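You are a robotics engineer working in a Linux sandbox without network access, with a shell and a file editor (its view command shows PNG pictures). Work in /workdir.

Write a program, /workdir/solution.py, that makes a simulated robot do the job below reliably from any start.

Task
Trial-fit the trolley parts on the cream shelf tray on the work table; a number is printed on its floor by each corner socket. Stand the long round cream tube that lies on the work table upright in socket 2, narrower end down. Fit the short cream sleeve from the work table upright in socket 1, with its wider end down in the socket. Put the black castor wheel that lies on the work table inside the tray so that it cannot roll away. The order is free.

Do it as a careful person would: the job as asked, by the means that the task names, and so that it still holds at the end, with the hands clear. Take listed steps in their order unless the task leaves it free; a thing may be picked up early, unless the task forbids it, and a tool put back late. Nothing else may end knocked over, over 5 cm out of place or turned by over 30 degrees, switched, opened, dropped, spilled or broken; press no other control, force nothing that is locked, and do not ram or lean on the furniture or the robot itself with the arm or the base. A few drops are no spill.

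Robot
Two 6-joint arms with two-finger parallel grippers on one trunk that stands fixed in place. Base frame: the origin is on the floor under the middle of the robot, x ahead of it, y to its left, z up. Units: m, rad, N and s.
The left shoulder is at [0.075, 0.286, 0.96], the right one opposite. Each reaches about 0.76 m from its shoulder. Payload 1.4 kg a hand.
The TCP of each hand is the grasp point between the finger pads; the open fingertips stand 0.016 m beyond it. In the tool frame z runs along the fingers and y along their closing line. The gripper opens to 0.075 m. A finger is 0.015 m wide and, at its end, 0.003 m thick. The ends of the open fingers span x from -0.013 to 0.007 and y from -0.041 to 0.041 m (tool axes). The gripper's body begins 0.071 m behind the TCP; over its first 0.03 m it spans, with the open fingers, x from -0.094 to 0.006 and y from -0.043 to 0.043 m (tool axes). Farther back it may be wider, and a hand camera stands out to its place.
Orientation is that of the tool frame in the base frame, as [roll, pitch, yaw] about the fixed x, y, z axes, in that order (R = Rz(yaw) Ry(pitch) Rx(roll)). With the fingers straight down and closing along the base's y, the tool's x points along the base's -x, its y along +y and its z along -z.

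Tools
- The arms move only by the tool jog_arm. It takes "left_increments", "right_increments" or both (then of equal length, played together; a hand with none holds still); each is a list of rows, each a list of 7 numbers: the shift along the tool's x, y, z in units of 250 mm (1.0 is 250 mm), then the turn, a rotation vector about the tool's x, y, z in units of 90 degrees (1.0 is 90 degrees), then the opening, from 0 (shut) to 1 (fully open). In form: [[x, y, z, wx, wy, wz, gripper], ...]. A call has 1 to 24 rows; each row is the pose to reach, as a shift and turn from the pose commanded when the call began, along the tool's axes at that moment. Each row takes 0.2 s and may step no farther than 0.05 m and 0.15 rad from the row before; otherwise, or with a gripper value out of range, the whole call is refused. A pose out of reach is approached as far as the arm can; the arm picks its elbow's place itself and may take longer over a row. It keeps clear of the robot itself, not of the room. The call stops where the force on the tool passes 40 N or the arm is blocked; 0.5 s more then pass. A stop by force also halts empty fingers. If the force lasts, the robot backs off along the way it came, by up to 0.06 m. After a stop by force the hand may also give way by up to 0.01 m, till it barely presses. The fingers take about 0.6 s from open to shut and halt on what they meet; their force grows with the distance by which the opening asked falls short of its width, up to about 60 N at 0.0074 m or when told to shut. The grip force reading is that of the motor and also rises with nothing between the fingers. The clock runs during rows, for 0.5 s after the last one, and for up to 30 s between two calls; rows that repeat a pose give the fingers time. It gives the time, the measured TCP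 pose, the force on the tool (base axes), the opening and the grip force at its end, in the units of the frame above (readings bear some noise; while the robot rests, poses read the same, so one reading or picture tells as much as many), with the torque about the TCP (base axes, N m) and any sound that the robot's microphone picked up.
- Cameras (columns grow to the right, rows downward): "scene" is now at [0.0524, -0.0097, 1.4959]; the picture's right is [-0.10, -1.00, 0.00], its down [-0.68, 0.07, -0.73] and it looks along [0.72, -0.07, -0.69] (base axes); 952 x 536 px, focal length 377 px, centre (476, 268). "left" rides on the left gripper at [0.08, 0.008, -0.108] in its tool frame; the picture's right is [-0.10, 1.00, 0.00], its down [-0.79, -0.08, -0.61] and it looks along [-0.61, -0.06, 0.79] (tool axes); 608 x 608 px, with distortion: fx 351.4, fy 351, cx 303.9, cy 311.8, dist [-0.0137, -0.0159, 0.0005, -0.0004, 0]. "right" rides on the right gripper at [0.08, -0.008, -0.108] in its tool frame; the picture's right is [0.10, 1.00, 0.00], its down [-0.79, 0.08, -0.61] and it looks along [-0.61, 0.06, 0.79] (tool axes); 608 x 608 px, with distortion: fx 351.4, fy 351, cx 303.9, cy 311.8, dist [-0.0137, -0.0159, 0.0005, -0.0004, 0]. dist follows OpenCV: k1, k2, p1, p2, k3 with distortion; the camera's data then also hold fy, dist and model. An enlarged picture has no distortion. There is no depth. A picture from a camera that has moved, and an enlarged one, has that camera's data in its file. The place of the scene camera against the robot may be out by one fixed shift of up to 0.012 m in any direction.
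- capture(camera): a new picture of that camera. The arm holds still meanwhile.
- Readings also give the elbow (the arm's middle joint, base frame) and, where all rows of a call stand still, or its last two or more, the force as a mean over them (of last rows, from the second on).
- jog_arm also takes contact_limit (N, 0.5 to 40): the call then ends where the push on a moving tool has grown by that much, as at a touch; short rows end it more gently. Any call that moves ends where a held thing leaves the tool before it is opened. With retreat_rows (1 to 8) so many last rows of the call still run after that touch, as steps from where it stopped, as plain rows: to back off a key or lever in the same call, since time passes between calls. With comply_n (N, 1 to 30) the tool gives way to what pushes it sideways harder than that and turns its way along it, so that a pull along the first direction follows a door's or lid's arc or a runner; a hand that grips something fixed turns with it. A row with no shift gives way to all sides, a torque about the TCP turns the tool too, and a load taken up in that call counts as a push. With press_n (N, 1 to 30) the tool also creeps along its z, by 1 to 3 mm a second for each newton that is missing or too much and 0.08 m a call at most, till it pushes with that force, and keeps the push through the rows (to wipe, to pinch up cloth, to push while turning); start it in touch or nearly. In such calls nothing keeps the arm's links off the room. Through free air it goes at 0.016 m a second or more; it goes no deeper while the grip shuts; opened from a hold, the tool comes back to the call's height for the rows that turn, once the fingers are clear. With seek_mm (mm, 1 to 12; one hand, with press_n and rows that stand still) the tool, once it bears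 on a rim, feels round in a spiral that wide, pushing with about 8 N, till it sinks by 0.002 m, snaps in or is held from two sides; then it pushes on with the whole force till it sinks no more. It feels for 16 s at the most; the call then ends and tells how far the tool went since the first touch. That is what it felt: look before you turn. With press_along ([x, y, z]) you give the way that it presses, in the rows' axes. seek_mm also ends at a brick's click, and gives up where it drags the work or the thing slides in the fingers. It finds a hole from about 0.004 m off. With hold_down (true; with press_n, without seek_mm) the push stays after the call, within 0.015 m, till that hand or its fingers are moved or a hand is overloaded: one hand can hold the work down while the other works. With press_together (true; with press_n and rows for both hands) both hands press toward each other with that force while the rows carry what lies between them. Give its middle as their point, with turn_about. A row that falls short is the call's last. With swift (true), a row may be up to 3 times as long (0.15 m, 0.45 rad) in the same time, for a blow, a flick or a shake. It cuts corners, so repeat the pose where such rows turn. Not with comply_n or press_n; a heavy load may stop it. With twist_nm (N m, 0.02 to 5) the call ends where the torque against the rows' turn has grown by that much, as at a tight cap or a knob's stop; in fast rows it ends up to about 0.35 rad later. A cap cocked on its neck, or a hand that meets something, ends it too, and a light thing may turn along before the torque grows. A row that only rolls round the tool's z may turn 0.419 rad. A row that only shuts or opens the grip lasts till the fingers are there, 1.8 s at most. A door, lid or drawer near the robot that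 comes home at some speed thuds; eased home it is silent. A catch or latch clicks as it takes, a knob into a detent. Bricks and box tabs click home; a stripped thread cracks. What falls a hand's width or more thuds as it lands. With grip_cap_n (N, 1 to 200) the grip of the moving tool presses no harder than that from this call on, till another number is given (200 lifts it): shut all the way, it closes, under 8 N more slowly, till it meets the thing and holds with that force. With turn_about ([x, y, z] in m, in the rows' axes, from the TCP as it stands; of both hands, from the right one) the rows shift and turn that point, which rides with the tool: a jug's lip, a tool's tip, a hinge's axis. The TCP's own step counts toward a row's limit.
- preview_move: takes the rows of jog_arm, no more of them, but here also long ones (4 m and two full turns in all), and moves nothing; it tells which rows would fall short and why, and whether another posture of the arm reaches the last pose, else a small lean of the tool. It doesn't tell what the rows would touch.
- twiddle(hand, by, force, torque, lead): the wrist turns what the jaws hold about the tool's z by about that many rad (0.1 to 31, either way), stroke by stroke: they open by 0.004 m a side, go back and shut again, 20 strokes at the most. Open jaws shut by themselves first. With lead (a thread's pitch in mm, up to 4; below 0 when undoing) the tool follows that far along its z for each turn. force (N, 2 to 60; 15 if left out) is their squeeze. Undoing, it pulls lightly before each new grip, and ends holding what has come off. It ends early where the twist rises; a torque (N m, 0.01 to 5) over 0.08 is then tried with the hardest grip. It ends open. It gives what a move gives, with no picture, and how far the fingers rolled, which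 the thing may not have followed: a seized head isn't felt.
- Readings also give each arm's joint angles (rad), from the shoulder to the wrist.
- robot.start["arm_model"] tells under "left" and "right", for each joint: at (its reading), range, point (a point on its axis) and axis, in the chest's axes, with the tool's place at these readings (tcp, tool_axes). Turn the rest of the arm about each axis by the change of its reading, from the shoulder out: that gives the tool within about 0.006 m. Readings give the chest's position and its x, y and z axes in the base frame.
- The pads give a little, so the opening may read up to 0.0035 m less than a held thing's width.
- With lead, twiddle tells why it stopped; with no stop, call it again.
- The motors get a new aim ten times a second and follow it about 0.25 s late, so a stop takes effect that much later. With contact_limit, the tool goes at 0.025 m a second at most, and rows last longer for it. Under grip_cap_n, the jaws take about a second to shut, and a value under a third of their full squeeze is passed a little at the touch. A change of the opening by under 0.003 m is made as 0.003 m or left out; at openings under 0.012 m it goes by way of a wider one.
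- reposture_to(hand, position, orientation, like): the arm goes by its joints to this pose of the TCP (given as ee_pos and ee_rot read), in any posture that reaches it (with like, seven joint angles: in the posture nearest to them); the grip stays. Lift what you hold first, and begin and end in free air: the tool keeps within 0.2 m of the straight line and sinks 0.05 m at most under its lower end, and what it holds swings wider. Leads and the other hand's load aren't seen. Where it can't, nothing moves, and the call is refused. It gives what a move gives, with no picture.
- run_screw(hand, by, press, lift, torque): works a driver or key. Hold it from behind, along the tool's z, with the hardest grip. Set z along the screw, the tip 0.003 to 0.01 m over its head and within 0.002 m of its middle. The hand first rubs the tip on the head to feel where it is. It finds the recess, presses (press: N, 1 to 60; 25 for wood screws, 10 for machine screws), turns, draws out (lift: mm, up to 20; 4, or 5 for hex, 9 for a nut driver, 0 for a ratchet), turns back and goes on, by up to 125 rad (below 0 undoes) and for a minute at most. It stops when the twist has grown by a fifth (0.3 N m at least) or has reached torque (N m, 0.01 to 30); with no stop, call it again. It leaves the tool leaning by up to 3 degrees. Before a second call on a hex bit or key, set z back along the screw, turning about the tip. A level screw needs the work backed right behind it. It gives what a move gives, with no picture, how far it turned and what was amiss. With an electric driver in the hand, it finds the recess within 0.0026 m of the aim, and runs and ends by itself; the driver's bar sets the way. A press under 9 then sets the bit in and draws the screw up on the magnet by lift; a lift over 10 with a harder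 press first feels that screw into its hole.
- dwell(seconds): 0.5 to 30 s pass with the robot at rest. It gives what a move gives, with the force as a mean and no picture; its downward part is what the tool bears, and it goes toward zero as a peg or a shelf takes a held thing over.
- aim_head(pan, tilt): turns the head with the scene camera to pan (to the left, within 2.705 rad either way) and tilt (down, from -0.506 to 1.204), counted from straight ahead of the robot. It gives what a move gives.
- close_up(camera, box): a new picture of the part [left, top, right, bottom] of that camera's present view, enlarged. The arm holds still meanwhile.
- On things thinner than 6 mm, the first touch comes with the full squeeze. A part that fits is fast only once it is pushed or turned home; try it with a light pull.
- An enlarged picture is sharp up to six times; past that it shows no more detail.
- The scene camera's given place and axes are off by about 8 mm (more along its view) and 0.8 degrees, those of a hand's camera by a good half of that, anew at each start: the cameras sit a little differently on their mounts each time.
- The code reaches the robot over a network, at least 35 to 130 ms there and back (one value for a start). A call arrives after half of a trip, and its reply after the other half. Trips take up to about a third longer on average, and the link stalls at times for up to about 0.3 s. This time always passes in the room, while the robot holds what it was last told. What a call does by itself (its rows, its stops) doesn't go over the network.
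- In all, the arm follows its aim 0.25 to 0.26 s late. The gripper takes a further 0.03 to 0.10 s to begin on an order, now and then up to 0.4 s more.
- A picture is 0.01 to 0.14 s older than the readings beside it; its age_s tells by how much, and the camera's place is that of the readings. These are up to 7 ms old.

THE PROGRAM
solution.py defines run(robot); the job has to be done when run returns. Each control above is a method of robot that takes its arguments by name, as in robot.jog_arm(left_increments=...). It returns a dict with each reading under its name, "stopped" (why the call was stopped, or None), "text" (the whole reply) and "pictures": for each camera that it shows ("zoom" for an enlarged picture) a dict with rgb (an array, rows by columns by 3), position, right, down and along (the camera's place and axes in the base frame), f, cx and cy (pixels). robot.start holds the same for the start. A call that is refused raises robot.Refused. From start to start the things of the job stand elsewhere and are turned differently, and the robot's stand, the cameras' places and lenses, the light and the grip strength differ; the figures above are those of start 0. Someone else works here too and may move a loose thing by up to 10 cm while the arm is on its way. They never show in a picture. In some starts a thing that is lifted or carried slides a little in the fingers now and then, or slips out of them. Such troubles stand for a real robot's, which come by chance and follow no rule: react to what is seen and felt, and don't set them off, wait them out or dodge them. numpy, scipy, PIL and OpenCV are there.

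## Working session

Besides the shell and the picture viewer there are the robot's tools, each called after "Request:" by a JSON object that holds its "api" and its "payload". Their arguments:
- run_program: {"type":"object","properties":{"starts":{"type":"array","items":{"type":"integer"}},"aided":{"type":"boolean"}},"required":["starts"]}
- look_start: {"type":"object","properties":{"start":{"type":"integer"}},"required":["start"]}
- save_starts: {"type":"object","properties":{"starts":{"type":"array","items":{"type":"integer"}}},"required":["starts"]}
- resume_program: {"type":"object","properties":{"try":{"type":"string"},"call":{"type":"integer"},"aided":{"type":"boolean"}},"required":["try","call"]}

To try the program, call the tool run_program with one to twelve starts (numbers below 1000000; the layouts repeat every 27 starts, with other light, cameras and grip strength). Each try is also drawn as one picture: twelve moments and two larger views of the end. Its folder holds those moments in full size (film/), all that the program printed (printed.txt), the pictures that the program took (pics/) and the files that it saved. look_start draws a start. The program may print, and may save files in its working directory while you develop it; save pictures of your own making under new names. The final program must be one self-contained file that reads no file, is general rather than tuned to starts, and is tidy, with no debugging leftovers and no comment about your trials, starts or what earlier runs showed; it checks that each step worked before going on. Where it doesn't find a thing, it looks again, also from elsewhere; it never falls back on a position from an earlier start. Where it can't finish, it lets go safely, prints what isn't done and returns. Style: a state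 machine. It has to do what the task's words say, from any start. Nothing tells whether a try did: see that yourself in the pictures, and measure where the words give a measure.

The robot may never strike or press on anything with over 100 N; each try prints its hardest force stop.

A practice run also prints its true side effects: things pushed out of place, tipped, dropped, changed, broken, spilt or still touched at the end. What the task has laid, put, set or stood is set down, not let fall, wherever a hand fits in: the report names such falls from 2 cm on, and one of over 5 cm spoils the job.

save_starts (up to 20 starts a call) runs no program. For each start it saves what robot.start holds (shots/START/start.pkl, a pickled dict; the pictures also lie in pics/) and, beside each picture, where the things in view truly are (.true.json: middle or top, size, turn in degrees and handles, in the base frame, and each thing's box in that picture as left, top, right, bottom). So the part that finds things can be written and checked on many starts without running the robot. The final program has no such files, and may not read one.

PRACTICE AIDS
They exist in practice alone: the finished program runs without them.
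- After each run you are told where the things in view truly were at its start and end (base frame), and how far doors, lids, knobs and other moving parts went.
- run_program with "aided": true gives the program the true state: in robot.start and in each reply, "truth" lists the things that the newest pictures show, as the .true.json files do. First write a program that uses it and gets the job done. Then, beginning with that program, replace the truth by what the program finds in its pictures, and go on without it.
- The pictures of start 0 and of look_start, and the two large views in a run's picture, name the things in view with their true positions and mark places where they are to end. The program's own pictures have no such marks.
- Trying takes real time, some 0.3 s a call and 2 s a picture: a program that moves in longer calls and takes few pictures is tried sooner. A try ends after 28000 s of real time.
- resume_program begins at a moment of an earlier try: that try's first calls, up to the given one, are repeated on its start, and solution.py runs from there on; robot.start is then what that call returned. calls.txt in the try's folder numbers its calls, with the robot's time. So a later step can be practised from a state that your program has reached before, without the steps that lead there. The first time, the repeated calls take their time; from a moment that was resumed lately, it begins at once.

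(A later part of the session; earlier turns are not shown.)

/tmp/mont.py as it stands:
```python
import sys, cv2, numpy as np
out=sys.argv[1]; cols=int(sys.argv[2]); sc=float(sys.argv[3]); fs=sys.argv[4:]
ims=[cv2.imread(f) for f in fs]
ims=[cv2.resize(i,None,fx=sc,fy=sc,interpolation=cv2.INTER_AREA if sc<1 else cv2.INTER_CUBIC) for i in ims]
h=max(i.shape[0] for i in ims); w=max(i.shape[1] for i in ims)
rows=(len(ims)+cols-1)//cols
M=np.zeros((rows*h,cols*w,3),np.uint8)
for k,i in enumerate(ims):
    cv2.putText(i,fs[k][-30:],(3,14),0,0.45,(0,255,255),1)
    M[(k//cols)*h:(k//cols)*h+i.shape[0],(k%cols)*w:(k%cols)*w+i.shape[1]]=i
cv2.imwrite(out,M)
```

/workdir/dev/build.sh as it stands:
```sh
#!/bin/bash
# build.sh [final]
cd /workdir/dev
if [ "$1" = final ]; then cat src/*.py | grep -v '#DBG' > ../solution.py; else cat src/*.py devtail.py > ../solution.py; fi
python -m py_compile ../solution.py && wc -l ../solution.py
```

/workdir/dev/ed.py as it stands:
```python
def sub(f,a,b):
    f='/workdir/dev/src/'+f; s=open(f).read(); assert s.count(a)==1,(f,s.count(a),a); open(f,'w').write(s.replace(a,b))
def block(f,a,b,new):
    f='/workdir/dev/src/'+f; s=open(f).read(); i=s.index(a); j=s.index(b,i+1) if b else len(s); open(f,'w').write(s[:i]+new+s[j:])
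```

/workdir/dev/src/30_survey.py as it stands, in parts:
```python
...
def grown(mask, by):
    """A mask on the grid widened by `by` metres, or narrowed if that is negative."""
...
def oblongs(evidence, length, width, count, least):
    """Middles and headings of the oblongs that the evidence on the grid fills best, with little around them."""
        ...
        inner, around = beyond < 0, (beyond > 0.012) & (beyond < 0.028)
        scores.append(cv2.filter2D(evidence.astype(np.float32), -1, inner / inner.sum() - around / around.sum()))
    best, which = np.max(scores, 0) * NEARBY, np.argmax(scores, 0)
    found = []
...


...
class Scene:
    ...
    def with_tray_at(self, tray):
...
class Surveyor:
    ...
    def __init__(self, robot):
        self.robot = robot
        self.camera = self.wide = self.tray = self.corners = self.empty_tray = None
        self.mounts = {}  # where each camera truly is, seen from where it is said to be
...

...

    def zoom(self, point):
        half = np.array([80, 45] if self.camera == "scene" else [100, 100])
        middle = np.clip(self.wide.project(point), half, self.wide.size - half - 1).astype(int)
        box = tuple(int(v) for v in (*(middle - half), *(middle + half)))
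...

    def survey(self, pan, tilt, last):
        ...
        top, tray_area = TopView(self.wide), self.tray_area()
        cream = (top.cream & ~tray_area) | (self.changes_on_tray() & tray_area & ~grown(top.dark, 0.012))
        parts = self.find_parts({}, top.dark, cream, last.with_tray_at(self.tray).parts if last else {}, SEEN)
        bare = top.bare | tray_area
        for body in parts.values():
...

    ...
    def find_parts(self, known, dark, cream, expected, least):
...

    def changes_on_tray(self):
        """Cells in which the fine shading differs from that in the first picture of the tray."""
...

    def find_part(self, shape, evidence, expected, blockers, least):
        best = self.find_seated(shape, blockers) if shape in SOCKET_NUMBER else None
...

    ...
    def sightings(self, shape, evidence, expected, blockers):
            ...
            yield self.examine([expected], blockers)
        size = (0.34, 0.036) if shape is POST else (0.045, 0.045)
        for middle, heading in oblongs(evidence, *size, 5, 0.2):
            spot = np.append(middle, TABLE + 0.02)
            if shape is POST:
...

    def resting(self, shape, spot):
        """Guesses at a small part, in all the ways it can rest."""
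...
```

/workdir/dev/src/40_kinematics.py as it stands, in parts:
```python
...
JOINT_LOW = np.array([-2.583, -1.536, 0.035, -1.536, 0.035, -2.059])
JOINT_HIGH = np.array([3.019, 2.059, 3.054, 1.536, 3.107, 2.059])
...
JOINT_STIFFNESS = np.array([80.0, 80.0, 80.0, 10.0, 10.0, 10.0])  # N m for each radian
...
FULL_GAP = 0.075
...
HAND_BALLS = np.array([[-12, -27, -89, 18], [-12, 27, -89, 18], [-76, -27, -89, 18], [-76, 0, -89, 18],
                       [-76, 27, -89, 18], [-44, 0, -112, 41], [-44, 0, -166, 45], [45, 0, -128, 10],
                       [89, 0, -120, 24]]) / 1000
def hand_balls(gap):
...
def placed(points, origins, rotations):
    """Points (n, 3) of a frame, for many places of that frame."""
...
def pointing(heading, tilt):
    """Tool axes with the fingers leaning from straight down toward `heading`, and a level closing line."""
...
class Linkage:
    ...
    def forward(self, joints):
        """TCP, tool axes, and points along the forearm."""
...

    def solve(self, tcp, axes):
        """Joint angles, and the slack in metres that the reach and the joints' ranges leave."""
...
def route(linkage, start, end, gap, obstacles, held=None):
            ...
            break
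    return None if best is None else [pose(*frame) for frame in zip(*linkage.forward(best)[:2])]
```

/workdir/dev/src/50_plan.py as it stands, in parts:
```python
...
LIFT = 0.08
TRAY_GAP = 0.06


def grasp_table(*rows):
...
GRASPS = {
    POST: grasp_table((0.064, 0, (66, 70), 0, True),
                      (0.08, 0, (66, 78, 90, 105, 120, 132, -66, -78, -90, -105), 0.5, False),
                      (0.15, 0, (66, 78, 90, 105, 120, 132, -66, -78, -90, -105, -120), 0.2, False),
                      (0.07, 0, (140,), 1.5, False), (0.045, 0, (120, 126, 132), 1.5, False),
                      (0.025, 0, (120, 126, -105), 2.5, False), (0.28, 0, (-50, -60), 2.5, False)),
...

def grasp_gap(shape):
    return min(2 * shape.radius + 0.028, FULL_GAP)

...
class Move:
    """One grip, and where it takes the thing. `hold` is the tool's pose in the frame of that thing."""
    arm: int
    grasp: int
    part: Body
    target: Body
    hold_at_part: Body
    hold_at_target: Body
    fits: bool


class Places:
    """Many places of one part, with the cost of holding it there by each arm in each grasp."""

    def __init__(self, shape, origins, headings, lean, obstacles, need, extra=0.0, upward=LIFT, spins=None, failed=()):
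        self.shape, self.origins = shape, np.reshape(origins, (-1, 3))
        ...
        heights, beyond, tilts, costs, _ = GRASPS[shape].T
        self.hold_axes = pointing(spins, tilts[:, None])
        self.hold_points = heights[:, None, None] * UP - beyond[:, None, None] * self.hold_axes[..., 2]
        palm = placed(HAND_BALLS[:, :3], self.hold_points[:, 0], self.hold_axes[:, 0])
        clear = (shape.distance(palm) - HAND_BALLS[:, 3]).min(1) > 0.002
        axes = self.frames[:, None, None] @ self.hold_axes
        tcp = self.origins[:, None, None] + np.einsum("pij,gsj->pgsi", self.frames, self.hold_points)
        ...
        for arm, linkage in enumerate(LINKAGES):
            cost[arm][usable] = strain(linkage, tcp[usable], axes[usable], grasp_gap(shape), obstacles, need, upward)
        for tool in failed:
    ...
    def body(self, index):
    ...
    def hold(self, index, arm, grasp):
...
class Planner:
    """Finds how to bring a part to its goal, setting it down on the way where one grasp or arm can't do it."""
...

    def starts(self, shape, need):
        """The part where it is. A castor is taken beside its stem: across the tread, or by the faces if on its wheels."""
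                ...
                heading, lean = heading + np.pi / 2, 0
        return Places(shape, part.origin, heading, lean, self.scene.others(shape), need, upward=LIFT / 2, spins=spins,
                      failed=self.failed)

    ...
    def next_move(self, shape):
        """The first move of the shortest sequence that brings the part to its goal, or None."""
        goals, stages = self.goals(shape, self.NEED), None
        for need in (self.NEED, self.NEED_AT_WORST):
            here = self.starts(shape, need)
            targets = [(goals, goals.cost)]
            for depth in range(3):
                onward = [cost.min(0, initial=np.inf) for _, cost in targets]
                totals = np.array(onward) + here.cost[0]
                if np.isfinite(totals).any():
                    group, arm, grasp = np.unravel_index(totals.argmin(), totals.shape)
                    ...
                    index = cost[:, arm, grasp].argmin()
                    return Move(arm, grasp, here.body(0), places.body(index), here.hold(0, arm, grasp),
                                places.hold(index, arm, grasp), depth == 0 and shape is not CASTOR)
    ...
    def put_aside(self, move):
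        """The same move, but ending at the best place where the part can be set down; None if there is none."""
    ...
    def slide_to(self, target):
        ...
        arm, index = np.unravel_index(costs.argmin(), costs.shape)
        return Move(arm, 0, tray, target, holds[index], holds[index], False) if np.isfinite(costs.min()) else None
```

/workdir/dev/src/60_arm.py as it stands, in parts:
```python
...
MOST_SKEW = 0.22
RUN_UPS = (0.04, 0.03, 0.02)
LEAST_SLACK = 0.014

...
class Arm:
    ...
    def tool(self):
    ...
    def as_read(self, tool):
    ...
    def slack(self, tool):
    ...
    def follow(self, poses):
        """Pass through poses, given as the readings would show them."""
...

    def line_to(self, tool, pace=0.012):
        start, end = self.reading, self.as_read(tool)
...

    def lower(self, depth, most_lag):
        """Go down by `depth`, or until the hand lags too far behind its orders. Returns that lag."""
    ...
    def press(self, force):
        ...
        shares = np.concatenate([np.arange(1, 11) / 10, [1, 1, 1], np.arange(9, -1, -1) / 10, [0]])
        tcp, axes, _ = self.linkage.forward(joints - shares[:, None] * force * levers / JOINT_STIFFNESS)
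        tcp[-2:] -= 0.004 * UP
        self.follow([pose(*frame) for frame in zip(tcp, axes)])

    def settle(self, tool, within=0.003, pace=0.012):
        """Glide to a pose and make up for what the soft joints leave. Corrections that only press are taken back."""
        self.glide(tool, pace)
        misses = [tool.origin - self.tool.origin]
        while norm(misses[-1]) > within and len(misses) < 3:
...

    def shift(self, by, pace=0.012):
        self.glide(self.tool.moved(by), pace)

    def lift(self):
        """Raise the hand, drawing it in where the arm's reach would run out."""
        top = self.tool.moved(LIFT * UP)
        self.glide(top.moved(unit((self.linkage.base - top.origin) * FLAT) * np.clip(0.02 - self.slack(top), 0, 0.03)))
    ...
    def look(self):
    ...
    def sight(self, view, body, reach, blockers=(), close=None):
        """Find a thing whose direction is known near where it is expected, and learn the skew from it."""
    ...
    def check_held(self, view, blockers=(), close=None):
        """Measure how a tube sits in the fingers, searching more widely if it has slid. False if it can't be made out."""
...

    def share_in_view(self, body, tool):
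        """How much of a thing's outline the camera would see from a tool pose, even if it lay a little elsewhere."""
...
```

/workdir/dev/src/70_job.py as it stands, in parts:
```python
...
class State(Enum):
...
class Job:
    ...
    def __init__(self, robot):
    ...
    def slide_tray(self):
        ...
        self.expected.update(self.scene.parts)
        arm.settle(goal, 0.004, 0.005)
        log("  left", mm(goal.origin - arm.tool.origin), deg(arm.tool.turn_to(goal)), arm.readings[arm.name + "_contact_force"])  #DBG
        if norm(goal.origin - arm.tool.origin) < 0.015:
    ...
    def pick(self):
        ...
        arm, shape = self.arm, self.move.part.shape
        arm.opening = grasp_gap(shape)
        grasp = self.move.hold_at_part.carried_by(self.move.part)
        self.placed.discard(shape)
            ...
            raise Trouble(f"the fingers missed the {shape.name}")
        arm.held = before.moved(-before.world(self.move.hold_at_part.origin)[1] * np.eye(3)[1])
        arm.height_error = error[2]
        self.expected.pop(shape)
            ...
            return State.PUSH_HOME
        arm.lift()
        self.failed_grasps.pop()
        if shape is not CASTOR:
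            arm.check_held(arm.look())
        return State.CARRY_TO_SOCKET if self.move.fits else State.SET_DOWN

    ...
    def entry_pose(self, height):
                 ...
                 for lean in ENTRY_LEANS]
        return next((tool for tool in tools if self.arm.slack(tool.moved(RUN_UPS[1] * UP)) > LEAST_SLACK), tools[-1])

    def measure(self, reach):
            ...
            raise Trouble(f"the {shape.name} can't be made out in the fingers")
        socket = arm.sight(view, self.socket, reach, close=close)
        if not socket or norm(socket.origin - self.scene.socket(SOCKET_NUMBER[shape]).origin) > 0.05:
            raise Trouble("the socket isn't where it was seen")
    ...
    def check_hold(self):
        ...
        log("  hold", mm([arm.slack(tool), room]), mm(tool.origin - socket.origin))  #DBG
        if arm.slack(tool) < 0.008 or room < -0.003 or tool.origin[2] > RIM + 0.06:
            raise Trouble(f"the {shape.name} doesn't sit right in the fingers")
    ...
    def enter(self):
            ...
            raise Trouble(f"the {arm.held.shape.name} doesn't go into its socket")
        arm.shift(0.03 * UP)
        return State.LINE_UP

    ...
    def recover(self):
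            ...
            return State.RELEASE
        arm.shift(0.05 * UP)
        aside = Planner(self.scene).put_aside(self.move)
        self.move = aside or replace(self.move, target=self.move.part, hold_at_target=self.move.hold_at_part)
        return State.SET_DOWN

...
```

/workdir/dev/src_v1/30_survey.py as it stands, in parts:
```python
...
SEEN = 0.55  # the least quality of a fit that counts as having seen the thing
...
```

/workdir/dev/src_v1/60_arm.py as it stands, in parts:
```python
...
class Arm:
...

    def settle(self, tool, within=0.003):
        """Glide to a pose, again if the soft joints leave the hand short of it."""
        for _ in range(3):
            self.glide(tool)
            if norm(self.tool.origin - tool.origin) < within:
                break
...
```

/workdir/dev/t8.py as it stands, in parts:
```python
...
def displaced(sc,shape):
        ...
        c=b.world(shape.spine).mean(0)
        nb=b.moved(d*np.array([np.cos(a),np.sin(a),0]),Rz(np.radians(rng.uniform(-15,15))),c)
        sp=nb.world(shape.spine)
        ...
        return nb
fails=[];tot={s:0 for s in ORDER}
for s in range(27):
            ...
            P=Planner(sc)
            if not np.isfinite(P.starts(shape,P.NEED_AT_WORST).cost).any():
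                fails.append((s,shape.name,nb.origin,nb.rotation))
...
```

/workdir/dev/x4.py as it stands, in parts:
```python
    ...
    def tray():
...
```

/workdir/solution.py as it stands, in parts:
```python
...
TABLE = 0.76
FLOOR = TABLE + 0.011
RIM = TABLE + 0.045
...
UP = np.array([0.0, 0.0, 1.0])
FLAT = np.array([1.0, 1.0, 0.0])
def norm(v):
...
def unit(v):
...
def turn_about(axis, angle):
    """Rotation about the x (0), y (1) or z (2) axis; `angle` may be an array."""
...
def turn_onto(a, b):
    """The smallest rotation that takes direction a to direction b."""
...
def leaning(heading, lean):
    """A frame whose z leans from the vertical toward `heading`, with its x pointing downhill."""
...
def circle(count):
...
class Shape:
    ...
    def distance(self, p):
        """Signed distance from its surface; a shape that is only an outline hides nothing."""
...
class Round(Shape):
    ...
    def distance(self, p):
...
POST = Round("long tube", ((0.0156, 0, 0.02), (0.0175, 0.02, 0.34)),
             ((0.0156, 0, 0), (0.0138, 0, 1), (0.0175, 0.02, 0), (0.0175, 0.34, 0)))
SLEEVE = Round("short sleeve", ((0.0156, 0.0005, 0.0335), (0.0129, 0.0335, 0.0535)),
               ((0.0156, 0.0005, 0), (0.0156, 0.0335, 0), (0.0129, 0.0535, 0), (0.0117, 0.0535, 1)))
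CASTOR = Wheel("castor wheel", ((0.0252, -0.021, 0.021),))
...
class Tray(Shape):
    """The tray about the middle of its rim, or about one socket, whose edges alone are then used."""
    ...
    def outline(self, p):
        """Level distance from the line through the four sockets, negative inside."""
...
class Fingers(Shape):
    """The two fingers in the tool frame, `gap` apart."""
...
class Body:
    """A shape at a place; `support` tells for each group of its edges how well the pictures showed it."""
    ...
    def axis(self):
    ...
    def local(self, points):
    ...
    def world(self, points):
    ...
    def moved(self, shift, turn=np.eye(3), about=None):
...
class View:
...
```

```bash
cd /workdir; ls runs/027_start134/snap | grep -E '^(129|132)'; python /tmp/mont.py /tmp/m.png 3 0.5 runs/027_start134/snap/129_* runs/027_start134/snap/132_*
```

```text
129_0.jpg
129_8.jpg
129_9.jpg
132_1.jpg
132_2.jpg
```

View /tmp/m.png

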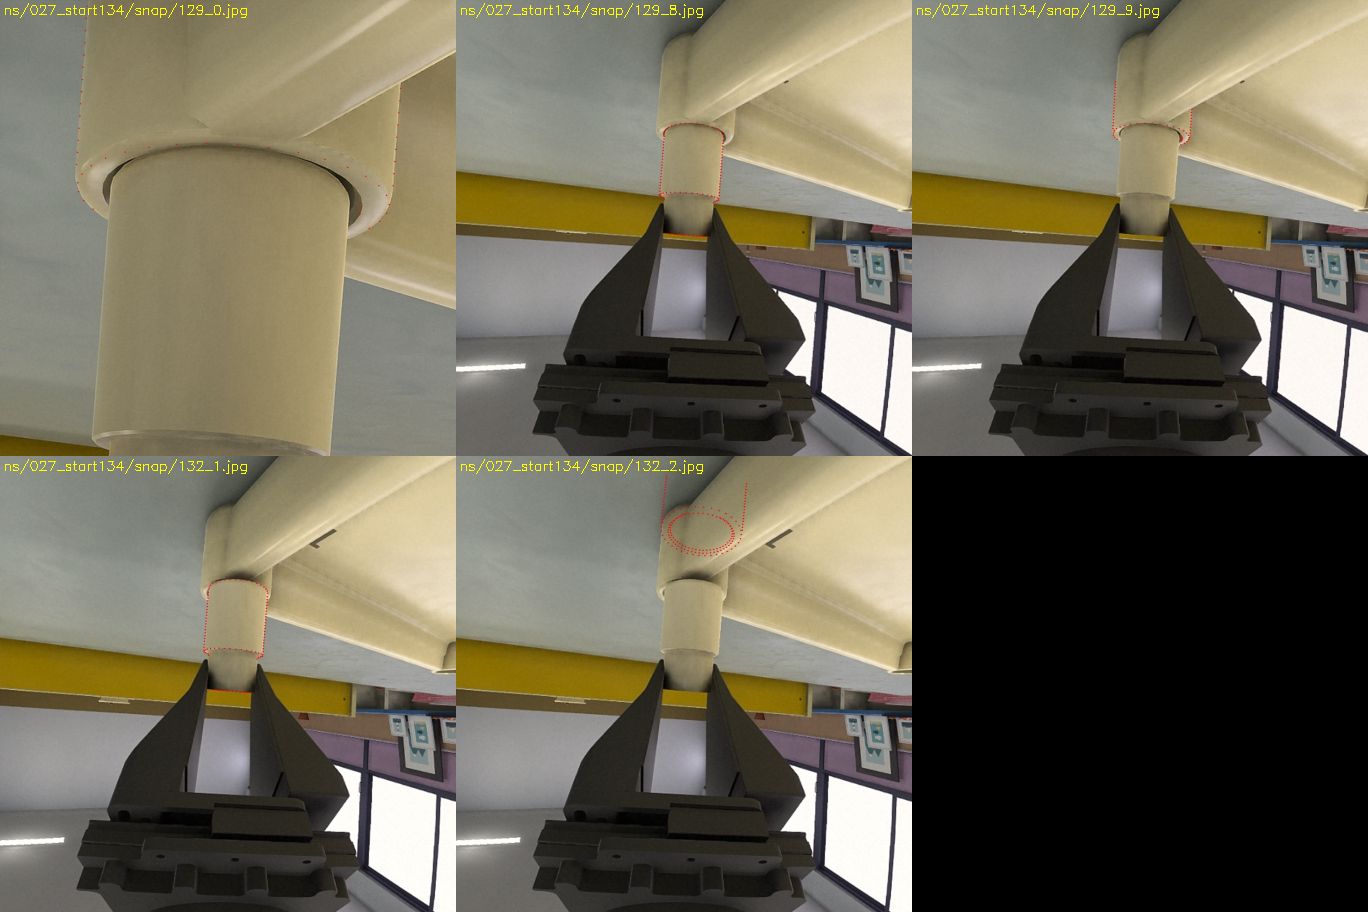

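```bash
cd /workdir; cp -r dev/src dev/src_027; cat > /tmp/e.py <<'E'
import sys; sys.path.insert(0,'/workdir/dev')
from ed import *
# ---- kinematics
sub('40_kinematics.py','''    def solve(self, tcp, axes):''','''    def poses(self, way):
        return [pose(*frame) for frame in zip(*self.forward(way)[:2])]

    def solve(self, tcp, axes):''')
sub('40_kinematics.py','''[pose(*frame) for frame in zip(*linkage.forward(best)[:2])]''','''linkage.poses(best)''')
# ---- arm
sub('60_arm.py','''RUN_UPS = (0.04, 0.03, 0.02)
''','''RUN_UP = np.array([0, -0.08, -0.07, 0.15, 0, 0])  # joint offsets that raise the hand by more than friction holds back
''')
block('60_arm.py','    def line_to(self','    def lower(self','''    def line_to(self, end, pace=0.012):
        start = self.reading
        count = int(max(norm(end.origin - start.origin) / pace, norm(start.turn_to(end)) / 0.06)) + 1
        return [start.toward(end, share) for share in (*(np.arange(1, count + 1) / count), 1.0)]

    def glide(self, tool, pace=0.012):
        """Go straight to a pose and come to rest."""
        self.follow(self.line_to(self.as_read(tool), pace))

    def come_down(self, tool, beyond=0.0):
        """Reach a pose, or go `beyond` it, in one descent, which takes up the joints' friction alike each time."""
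        goal = self.as_read(tool)
        joints = self.linkage.solve(goal.origin, goal.rotation)[0]
        raised = np.clip(joints + RUN_UP, JOINT_LOW + 0.03, JOINT_HIGH - 0.03)
        top, *descent = self.linkage.poses(np.linspace(raised, joints, 10))
        depths = [*np.linspace(0, beyond, round(beyond / 0.005) + 1)[1:], beyond]
        self.follow(self.line_to(top) + descent + [goal.moved(-depth * UP) for depth in depths])

''')
sub('60_arm.py','''        tcp, axes, _ = self.linkage.forward(joints - shares[:, None] * force * levers / JOINT_STIFFNESS)
        tcp[-2:] -= 0.004 * UP
        self.follow([pose(*frame) for frame in zip(tcp, axes)])
''','''        way = self.linkage.poses(joints - shares[:, None] * force * levers / JOINT_STIFFNESS)
        self.follow(way[:-2] + [place.moved(-0.004 * UP) for place in way[-2:]])
''')
sub('60_arm.py','''    def shift(self, by, pace=0.012):''','''    def drag(self, tool):
        """Pull what is gripped to a pose against its friction, and ease off so that the hand won't spring on."""
        lead = np.zeros(3)
        for _ in range(3):
            self.glide(tool, 0.005)
            lead += tool.origin - self.tool.origin
            if norm(tool.origin - self.tool.origin) < 0.004:
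                break
        self.shift(-unit(lead) * min(0.8 * norm(lead), 0.04))

    def shift(self, by, pace=0.012):''')
sub('60_arm.py','''    def lift(self):
        """Raise the hand, drawing it in where the arm's reach would run out."""
        top = self.tool.moved(LIFT * UP)''','''    def lift(self, height):
        """Raise the hand, drawing it in where the arm's reach would run out."""
        top = self.tool.moved(height * UP)''')
sub('60_arm.py','''    def settle(self, tool, within=0.003, pace=0.012):''','''    def settle(self, tool, within=0.003):''')
sub('60_arm.py','''        self.glide(tool, pace)
        misses = [''','''        self.glide(tool)
        misses = [''')
sub('60_arm.py','''            self.glide(tool, pace)
            misses.append''','''            self.glide(tool)
            misses.append''')
sub('60_arm.py','''    def share_in_view(self''','''    def barely_holds(self):
        """Whether the long tube has slid so far out that the fingertips hardly reach past its axis."""
        outward = unit(np.cross(self.held.axis, [0, 1, 0]))
        reach = ((Fingers.OUTLINE - self.held.origin) @ outward * np.sign(outward[2])).max()
        return self.held.shape is POST and reach < 0.005

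    def share_in_view(self''')
# ---- job
sub('70_job.py','''        arm.settle(goal, 0.004, 0.005)
''','''        arm.drag(goal)
''')
sub('70_job.py','''        arm.held = before.moved(-before.world(self.move.hold_at_part.origin)[1] * np.eye(3)[1])
''','''        middle, squared = before.world(self.move.hold_at_part.origin), turn_onto(before.axis, before.axis * [1, 0, 1])
        arm.held = before.moved(-middle * [0, 1, 0], squared, middle)  # the fingers centre it and turn it square
''')
sub('70_job.py','''        arm.lift()
        self.failed_grasps.pop()
        if shape is not CASTOR:
            arm.check_held(arm.look())
''','''        arm.lift(LIFT)
        self.failed_grasps.pop()
        if shape is not CASTOR and arm.check_held(arm.look()) and arm.barely_holds():
            print(f"pick: the {shape.name} has slid to the fingertips")
            self.move = self.move.undone()
''')
sub('70_job.py','''        return next((tool for tool in tools if self.arm.slack(tool.moved(RUN_UPS[1] * UP)) > LEAST_SLACK), tools[-1])''',
'''        return next((tool for tool in tools if self.arm.slack(tool.moved(0.03 * UP)) > LEAST_SLACK), tools[-1])''')
sub('70_job.py','''        socket = arm.sight(view, self.socket, reach, close=close)
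''','''        socket = arm.sight(view, self.socket, reach, close=close) or close and arm.sight(view, self.socket, 0.04)
''')
sub('70_job.py','''or tool.origin[2] > RIM + 0.06:''','''or tool.origin[2] > RIM + 0.06 or arm.barely_holds():''')
sub('70_job.py','''        arm.shift(0.03 * UP)
        return State.LINE_UP''','''        arm.lift(0.03)
        return State.LINE_UP''')
sub('70_job.py','''        arm.shift(0.05 * UP)
        aside = Planner(self.scene).put_aside(self.move)
        self.move = aside or replace(self.move, target=self.move.part, hold_at_target=self.move.hold_at_part)
''','''        arm.lift(0.05)
        self.move = Planner(self.scene).put_aside(self.move) or self.move.undone()
''')
# ---- plan
sub('50_plan.py','''    fits: bool

''','''    fits: bool

    def undone(self):
        return replace(self, target=self.part, hold_at_target=self.hold_at_part, fits=False)

''')
sub('50_plan.py','''    def __init__(self, shape, origins, headings, lean, obstacles, need, extra=0.0, upward=LIFT, spins=None, failed=()):''',
'''    def __init__(self, shape, origins, headings, lean, obstacles, need, extra=0.0, upward=LIFT, spins=None, twist=0.0,
                 failed=()):''')
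sub('50_plan.py','''        self.hold_axes = pointing(spins, tilts[:, None])''','''        self.hold_axes = turn_about(0, twist) @ pointing(spins, tilts[:, None])''')
sub('50_plan.py','''        palm = placed(HAND_BALLS[:, :3], self.hold_points[:, 0], self.hold_axes[:, 0])
        clear = (shape.distance(palm) - HAND_BALLS[:, 3]).min(1) > 0.002
''','''        balls = hand_balls(grasp_gap(shape))
        hand = placed(balls[:, :3], self.hold_points[:, 0], self.hold_axes[:, 0])
        clear = (shape.distance(hand) - balls[:, 3]).min(1) > 0.002
''')
sub('50_plan.py','''    def starts(self, shape, need):''','''    def starts(self, shape, need, twist):''')
sub('50_plan.py','''spins=spins,
                      failed=self.failed)''','''spins=spins,
                      twist=twist, failed=self.failed)''')
sub('50_plan.py','''        """The first move of the shortest sequence that brings the part to its goal, or None."""
        goals, stages = self.goals(shape, self.NEED), None
        for need in (self.NEED, self.NEED_AT_WORST):
            here = self.starts(shape, need)
''','''        """The first move of the shortest sequence that brings the part to its goal, or None.

        A lying tube that can't be reached squarely is taken with the hand twisted toward the robot.
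        """
        goals, stages = self.goals(shape, self.NEED), None
        lies = shape is not CASTOR and abs(self.scene.parts[shape].axis[2]) < 0.5
        for twist, need in itertools.product(TWISTS if lies else [0], (self.NEED, self.NEED_AT_WORST)):
            here = self.starts(shape, need, twist)
''')
sub('50_plan.py','''TRAY_GAP = 0.06
''','''TRAY_GAP = 0.06
TWISTS = (0, 0.25, -0.25, 0.45, -0.45)
''')
E
python /tmp/e.py; dev/build.sh; cat dev/dbg.py | head -20
cat > dev/t15.py <<'E'
from t4 import *
import solution as S
for gap in (0.063,0.069,0.075):
  for tw in (0.25,0.35,0.45,0.55):
    h,b,t,c,_=GRASPS[POST].T
    ax=turn_about(0,tw)@pointing(np.zeros(1),t[:,None]); pts=h[:,None,None]*UP+0*ax[...,2]
    balls=hand_balls(gap); d=(POST.distance(placed(balls[:,:3],pts[:,0],ax[:,0]))-balls[:,3]).min(1)
    print(gap,tw,(d*1000).round().astype(int).tolist())
print(np.degrees(t).round().astype(int).tolist())
E
cd dev; python t15.py
```

```text
1919 ../solution.py
import json,glob,cv2,numpy as np,pickle,sys,time
exec(''.join(l for f in sorted(glob.glob('/workdir/dev/src/*.py')) for l in open(f) if '#DBG' not in l))
def loadpic(f):
    if not f.startswith('/'): f='/workdir/runs/'+f
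    f=f.replace('.png','')
    d=json.load(open(f+'.json')); d['rgb']=cv2.imread(f+'.png')[...,::-1]; return d
def V(f): return View(loadpic(f))
def draw(view,bodies,blockers=(),scale=2,pad=15,size=None):
    allp=[visible_edges(view,b,blockers) for b in bodies if b is not None]
    P=np.vstack([a[1] for a in allp]+[np.zeros((0,2))])
    if len(P)==0: P=np.array([[0,0],view.size])
    lo=np.maximum(P.min(0)-pad,0).astype(int); hi=np.minimum(P.max(0)+pad,view.size).astype(int)
    if size: scale=size/max(hi-lo)
    im=cv2.resize(view.rgb[lo[1]:hi[1],lo[0]:hi[0],::-1].astype(np.uint8),None,fx=scale,fy=scale,interpolation=cv2.INTER_CUBIC)
    for a in allp:
        for p,n,s in zip(a[1],a[2],a[3]):
            q=(p-lo+0.5)*scale-0.5
            cv2.circle(im,tuple(int(v) for v in np.round(q*8)),8,(0,0,255) if s==0 else (255,0,0),-1,cv2.LINE_AA,3)
    return im
def sheet(ims,out,cols=4,labels=None):
0.063 0.25 [4, 5, 4, 7, 8, 9, 8, 7, 8, 8, 8, 7, 4, 7, 8, 9, 8, 7, 8, 8, 8, 7, 3, 7, 8, 7, 7, 8, 7, 9, 7, 8]
0.063 0.35 [0, 2, 0, 4, 5, 6, 6, 5, 6, 6, 5, 3, 0, 4, 5, 6, 6, 5, 6, 6, 5, 3, -2, 4, 6, 5, 5, 6, 5, 7, 5, 6]
0.063 0.45 [-4, -2, -4, 1, 2, 4, 3, 2, 4, 4, 2, 0, -4, 1, 2, 4, 3, 2, 4, 4, 2, 0, -6, 2, 3, 3, 2, 3, 3, 5, 3, 3]
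0.063 0.55 [-8, -6, -8, -2, 0, 1, 1, 0, 2, 1, 0, -3, -8, -2, 0, 1, 1, 0, 2, 1, 0, -3, -10, -1, 1, 0, 0, 1, 0, 4, 0, 1]
0.069 0.25 [7, 8, 7, 10, 10, 11, 11, 10, 11, 11, 10, 9, 7, 10, 10, 11, 11, 7, 11, 11, 10, 9, 4, 10, 11, 10, 10, 11, 10, 12, 10, 11]
0.069 0.35 [3, 4, 3, 7, 8, 9, 9, 8, 9, 9, 8, 6, 3, 7, 8, 9, 9, 8, 9, 9, 8, 6, 1, 7, 9, 8, 8, 9, 8, 10, 8, 9]
0.069 0.45 [-1, 0, -1, 3, 5, 7, 6, 5, 7, 6, 5, 2, -1, 3, 5, 7, 6, 5, 7, 6, 5, 2, -4, 5, 6, 6, 5, 6, 6, 8, 5, 6]
0.069 0.55 [-5, -4, -5, 0, 2, 4, 3, 2, 4, 3, 2, -2, -5, 0, 2, 4, 3, 2, 4, 3, 2, -2, -7, 2, 3, 3, 2, 3, 3, 6, 2, 3]
0.075 0.25 [10, 11, 10, 13, 13, 14, 14, 13, 14, 14, 13, 12, 10, 13, 13, 14, 14, 7, 14, 14, 13, 12, 4, 12, 14, 13, 13, 14, 13, 15, 13, 14]
0.075 0.35 [6, 7, 6, 9, 11, 12, 11, 10, 12, 12, 11, 8, 6, 9, 11, 12, 11, 10, 12, 12, 11, 8, 3, 10, 11, 11, 10, 11, 11, 12, 11, 11]
0.075 0.45 [1, 2, 1, 5, 8, 9, 9, 8, 9, 9, 8, 4, 1, 5, 8, 9, 9, 8, 9, 9, 8, 4, -2, 7, 9, 8, 8, 9, 8, 11, 8, 9]
0.075 0.55 [-3, -2, -3, 2, 5, 6, 6, 5, 7, 6, 5, 0, -3, 2, 5, 6, 6, 5, 7, 6, 5, 0, -6, 4, 6, 5, 5, 6, 5, 9, 5, 6]
[66, 70, 66, 78, 90, 105, 120, 132, -66, -78, -90, -105, 66, 78, 90, 105, 120, 132, -66, -78, -90, -105, -120, 140, 120, 126, 132, 120, 126, -105, -50, -60]
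```

```bash
cd /workdir; cat > /tmp/e.py <<'E'
import sys; sys.path.insert(0,'/workdir/dev')
from ed import *
sub('50_plan.py','''TWISTS = (0, 0.25, -0.25, 0.45, -0.45)
''','''PLAY = 0.028  # how much wider than a part the fingers open
STRADDLES = ((0, PLAY), (0, 0.014), (0.25, PLAY), (-0.25, PLAY), (0.55, 0.04), (-0.55, 0.04))  # twist and play
''')
sub('50_plan.py','''def grasp_gap(shape):
    return min(2 * shape.radius + 0.028, FULL_GAP)''','''def grasp_gap(shape, play=PLAY):
    return min(2 * shape.radius + play, FULL_GAP)''')
sub('50_plan.py','''    grasp: int
    part: Body''','''    grasp: int
    gap: float
    part: Body''')
sub('50_plan.py','''upward=LIFT, spins=None, twist=0.0,
                 failed=()):
        self.shape, self.origins = shape, np.reshape(origins, (-1, 3))
''','''upward=LIFT, spins=None,
                 twist=0.0, play=PLAY, failed=()):
        self.shape, self.origins, self.gap = shape, np.reshape(origins, (-1, 3)), grasp_gap(shape, play)
''')
sub('50_plan.py','''hand_balls(grasp_gap(shape))''','''hand_balls(self.gap)''')
sub('50_plan.py','''axes[usable], grasp_gap(shape), obstacles''','''axes[usable], self.gap, obstacles''')
sub('50_plan.py','''need, twist):''','''need, twist, play):''')
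sub('50_plan.py','''twist=twist, failed''','''twist=twist, play=play, failed''')
sub('50_plan.py','''        A lying tube that can't be reached squarely is taken with the hand twisted toward the robot.
''','''        A lying tube that leaves no other way is taken with the fingers less wide, or with the hand twisted.
''')
sub('50_plan.py','''        for twist, need in itertools.product(TWISTS if lies else [0], (self.NEED, self.NEED_AT_WORST)):
            here = self.starts(shape, need, twist)
''','''        for straddle, need in itertools.product(STRADDLES if lies else STRADDLES[:1], (self.NEED, self.NEED_AT_WORST)):
            here = self.starts(shape, need, *straddle)
''')
sub('50_plan.py','''Move(arm, grasp, here.body(0), places.body(index), here.hold(0, arm, grasp),''','''Move(arm, grasp, here.gap, here.body(0), places.body(index), here.hold(0, arm, grasp),''')
sub('50_plan.py','''        return Move(arm, 0, tray, target, holds[index], holds[index], False) if np.isfinite(costs.min()) else None''',
'''        move = Move(arm, 0, TRAY_GAP, tray, target, holds[index], holds[index], False)
        return move if np.isfinite(costs.min()) else None''')
sub('70_job.py','''        arm.opening = grasp_gap(shape)
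''','''        arm.opening = self.move.gap
''')
E
python /tmp/e.py; dev/build.sh; cd dev
sed -i 's/rng.uniform(-15,15)/rng.uniform(-45,45)/; s/if not np.isfinite(P.starts(shape,P.NEED_AT_WORST).cost).any():/k=next((i for i,st in enumerate(STRADDLES if shape is POST else STRADDLES[:1]) if np.isfinite(P.starts(shape,P.NEED_AT_WORST,*st).cost).any()),9); cnt[shape.name,k]=cnt.get((shape.name,k),0)+1\n            if k==9:/; s/^fails=\[\];/cnt={};fails=[];/' t8.py; echo 'print(sorted(cnt.items()))' >> t8.py; time python t8.py 1 20
```

```text
1922 ../solution.py
2 castor wheel [[0.199, -0.393], [0.199, -0.393]]
12 castor wheel [[0.201, -0.305], [0.201, -0.305]]
14 long tube [[0.635, -0.123], [0.721, -0.416]]
23 long tube [[0.703, -0.174], [0.762, -0.474]]
23 long tube [[0.688, -0.19], [0.777, -0.482]]
23 long tube [[0.666, -0.171], [0.763, -0.46]]
23 short sleeve [[0.795, 0.38], [0.795, 0.38]]
24 castor wheel [[0.613, -0.12], [0.613, -0.12]]
24 castor wheel [[0.645, -0.152], [0.645, -0.152]]
26 short sleeve [[0.212, 0.309], [0.212, 0.309]]
26 castor wheel [[0.2, -0.247], [0.2, -0.247]]
26 castor wheel [[0.202, -0.292], [0.202, -0.292]]
{'castor wheel': 540, 'short sleeve': 540, 'long tube': 540} 12
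[(('castor wheel', 0), 534), (('castor wheel', 9), 6), (('long tube', 0), 522), (('long tube', 2), 6), (('long tube', 3), 3), (('long tube', 4), 1), (('long tube', 5), 4), (('long tube', 9), 4), (('short sleeve', 0), 538), (('short sleeve', 9), 2)]
real	0m8.635s
user	0m8.750s
sys	0m0.060s
```

```bash
cd /workdir; grep -h "NOT FOUND" runs/027_start114/log.txt | head -2 | cut -c1-700; grep -h "sleeve NOT FOUND" runs/*/log.txt | head -2 | cut -c1-700; cat dev/t13.py; cat dev/sv.py
```

```text
[268]    trolley post NOT FOUND {'name': 'trolley post', 'centre': [0.628, 0.007, 0.808], 'size': [0.035, 0.035, 0.34], 'yaw': -46.0, 'tilt': 83, 'foot_top_z': [0.766, 0.85]}
[321]    trolley post NOT FOUND {'name': 'trolley post', 'centre': [0.628, 0.007, 0.808], 'size': [0.035, 0.035, 0.34], 'yaw': -46.0, 'tilt': 83, 'foot_top_z': [0.766, 0.85]}
[61]    short sleeve NOT FOUND {'name': 'short sleeve', 'centre': [0.629, 0.238, 0.787], 'size': [0.031, 0.031, 0.054], 'yaw': 75.0, 'tilt': 0, 'foot_top_z': [0.76, 0.814]}
[50]    short sleeve NOT FOUND {'name': 'short sleeve', 'centre': [0.158, 0.519, 0.787], 'size': [0.031, 0.031, 0.054], 'yaw': 129.0, 'tilt': 0, 'foot_top_z': [0.76, 0.814]}
from sv import *
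run='027_start114'
for c,c2,S in surveys(run):
    top,area=TopView(S.wide),S.tray_area(); ch=S.changes_on_tray()
    if c>190:
        cream=(top.cream&~area)|(ch&area&~grown(top.dark,.012))
        print(c,oblongs(cream,.34,.036,5,.2))
        im=sample(S.wide.rgb,S.wide.project(at_height(GRID,TABLE+.02))).astype(np.uint8)[...,::-1]
        m=im.copy(); m[cream]=(0,0,255)
        sl=np.s_[160:370,90:270]
        zs=[S.zoom(np.array(p)).rgb[...,::-1].astype(np.uint8) for p in ([.5,.0,.8],[.75,.0,.8])]
        sheet([cv2.resize(np.hstack([im[sl],m[sl]]),(952,536))]+zs,'/tmp/m.png',cols=2)
        break
from dbg import *
import os,re
def surveys(run):
    """yields (call number of capture, Surveyor with tray found, zoom pictures)"""
    files=[f for f in sorted(glob.glob(f'/workdir/runs/{run}/pics/*.png')) if not os.path.basename(f).startswith('000')]
    calls=[l.split() for l in open(f'/workdir/runs/{run}/calls.txt')]
    pc=[i+1 for i,c in enumerate(calls) if c[3] in('capture','close_up')]
    S=Surveyor(None)
    for k,f in enumerate(files):
        if not f.endswith('_scene.png'): continue
        zs=[]
        for g in files[k+1:]:
            if not g.endswith('_zoom.png'): break
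            zs.append(loadpic(g))
        pic=loadpic(f); S.camera='scene'; S.wide=S.view(pic)
        def zoom(p,zs=zs):
            vs=[S.view(z) for z in zs]; return min(vs,key=lambda v:norm(v.project(p)-v.size/2))
        S.zoom=zoom
        if S.find_tray():
            S.wide=S.view(pic); yield pc[k],pc[k]+len(zs),S
def logged(run,call):
    L=open(f'/workdir/runs/{run}/log.txt').read().split('\n'); out={}
    for i,l in enumerate(L):
        m=re.match(r'\[(\d+)\] tray',l)
        if m and int(m.group(1))>=call:
            return L[i:i+4]
```

```bash
cd /workdir; cat > /tmp/e.py <<'E'
import sys; sys.path.insert(0,'/workdir/dev')
from ed import *
f='30_survey.py'
block(f,'    def changes_on_tray','    def find_part(','')
sub(f,'self.corners = self.empty_tray = None','self.corners = None')
sub(f,'''        cream = (top.cream & ~tray_area) | (self.changes_on_tray() & tray_area & ~grown(top.dark, 0.012))
        parts = self.find_parts({}, top.dark, cream, last.with_tray_at(self.tray).parts if last else {}, SEEN)
''','''        expected = last.with_tray_at(self.tray).parts if last else {}
        parts = self.find_parts({}, top.dark, top.cream & ~tray_area, expected, SEEN)
''')
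sub(f,'''        scores.append(cv2.filter2D(evidence.astype(np.float32), -1, inner / inner.sum() - around / around.sum()))
''','''        kernel = inner / inner.sum() - around / around.sum()
        scores.append(cv2.filter2D(evidence.astype(np.float32), -1, kernel, borderType=cv2.BORDER_REPLICATE))
''')
sub(f,'''    def zoom(self, point):
        half = np.array([80, 45] if self.camera == "scene" else [100, 100])
''','''    def zoom(self, point, wider=1.0):
        half = wider * np.array([80, 45] if self.camera == "scene" else [100, 100])
''')
sub(f,'''        size = (0.34, 0.036) if shape is POST else (0.045, 0.045)
        for middle, heading in oblongs(evidence, *size, 5, 0.2):
''','''        size = (0.34, 0.036) if shape is POST else (0.045, 0.045)
        for middle, heading in itertools.chain(oblongs(evidence, *size, 5, 0.2), self.scan_tray(shape, blockers[1:])):
''')
sub(f,'''    def resting(self, shape, spot):''','''    def scan_tray(self, shape, parts):
        """Middles and headings at which a tube's outline fits best in the tray, where its colour doesn't show it."""
        if shape is CASTOR:
            return
        view, guesses, taken = self.zoom(self.tray.origin, 2.6), [], []
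        for x, y in itertools.product(np.linspace(-0.15, 0.15, 6), np.linspace(-0.24, 0.24, 9)):
            spot = self.tray.world(np.array([x, y, FLOOR + 0.025 - RIM]))
            guesses += self.resting(shape, spot) if shape is SLEEVE else [
                Body(POST, spot - POST.length / 2 * frame[:, 2], frame) for frame in leaning(circle(80) / 2, np.pi / 2)]
        for body in match(view, guesses, 0.035, grain=0.0025, level=True):
            spine = body.world(shape.spine)
            on_wall = np.abs(Tray().outline(self.tray.local(spine)) - Tray.WALL) < 0.015
            is_new = all(other.distance(spine).mean() > 0.012 + other.shape.bulge for other in parts + taken)
            if on_wall.mean() < 0.5 and is_new:
                taken.append(body)
                yield self.wide.on_level(self.wide.project(spine.mean(0)), TABLE + 0.02)[:2], body.heading
            if len(taken) == 5:
                return

    def resting(self, shape, spot):''')
E
python /tmp/e.py; dev/build.sh; cat > dev/hook_drop.py <<'E'

_pick, _choose = Job.pick, Job.choose
_D = {'n': {SLEEVE: 0, POST: 0}, 'rng': None}
def choose(self):
    log('TRUTH', {k: _T['truth'].get(k) for k in ('trolley post', 'short sleeve')})
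    self.surveyor.zoom(self.scene.tray.origin, 2.6)
    for shape in sorted((POST, SLEEVE), key=lambda s: _D['n'][s]):
        if shape in self.scene.parts and _D['n'][shape] < (3 if shape is POST else 2) and self.rounds < 9:
            self.move = Planner(self.scene, self.failed_grasps).next_move(shape)
            if not self.move:
                log('NOMOVE', shape.name); print('NOMOVE', shape.name); _D['n'][shape] = 9; continue
            self.arm = self.arms[self.move.arm]
            log("move", shape.name, self.arm.name, GRASPS[shape][self.move.grasp].round(2), self.move.gap)
            return State.PICK
    return State.END
def pick(self):
    _pick(self)
    arm = self.arm; shape = arm.held.shape; tray = self.scene.tray
    rng = _D['rng'] = _D['rng'] or np.random.default_rng(int(abs(tray.origin[0]) * 1e6))
    _D['n'][shape] += 1
    for k in range(3000):
        spot = tray.world(rng.uniform(-1, 1, 3) * Tray.CORNERS[2] * 0.85)
        a = np.arctan2(*(spot - arm.linkage.base)[1::-1]) - np.arctan2(*(arm.tool.origin - arm.linkage.base)[1::-1])
        R = turn_about(2, a + rng.uniform(-1, 1)) @ arm.tool.rotation @ turn_about(1, rng.uniform(-0.6, 0.6))
        tool = pose(spot, R); sp = arm.held.carried_by(tool).world(shape.spine)
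        tool = tool.moved((spot - sp.mean(0)) * FLAT + (RIM + rng.uniform(0.035, 0.08) - sp[:, 2].min()) * UP)
        if arm.slack(tool) > 0.03 and hand_room(tool.origin, tool.rotation, 0.06, self.obstacles()) > 0.02:
            try:
                arm.travel(tool, self.obstacles()); break
            except Trouble as t:
                if not arm.held: raise
    arm.held = None
    arm.set_opening(0.07)
    raise Trouble('dropped ' + shape.name)
Job.pick, Job.choose = pick, choose
E
cat dev/hook_drop.py >> solution.py; python -m py_compile solution.py
```

```text
1932 ../solution.py
```

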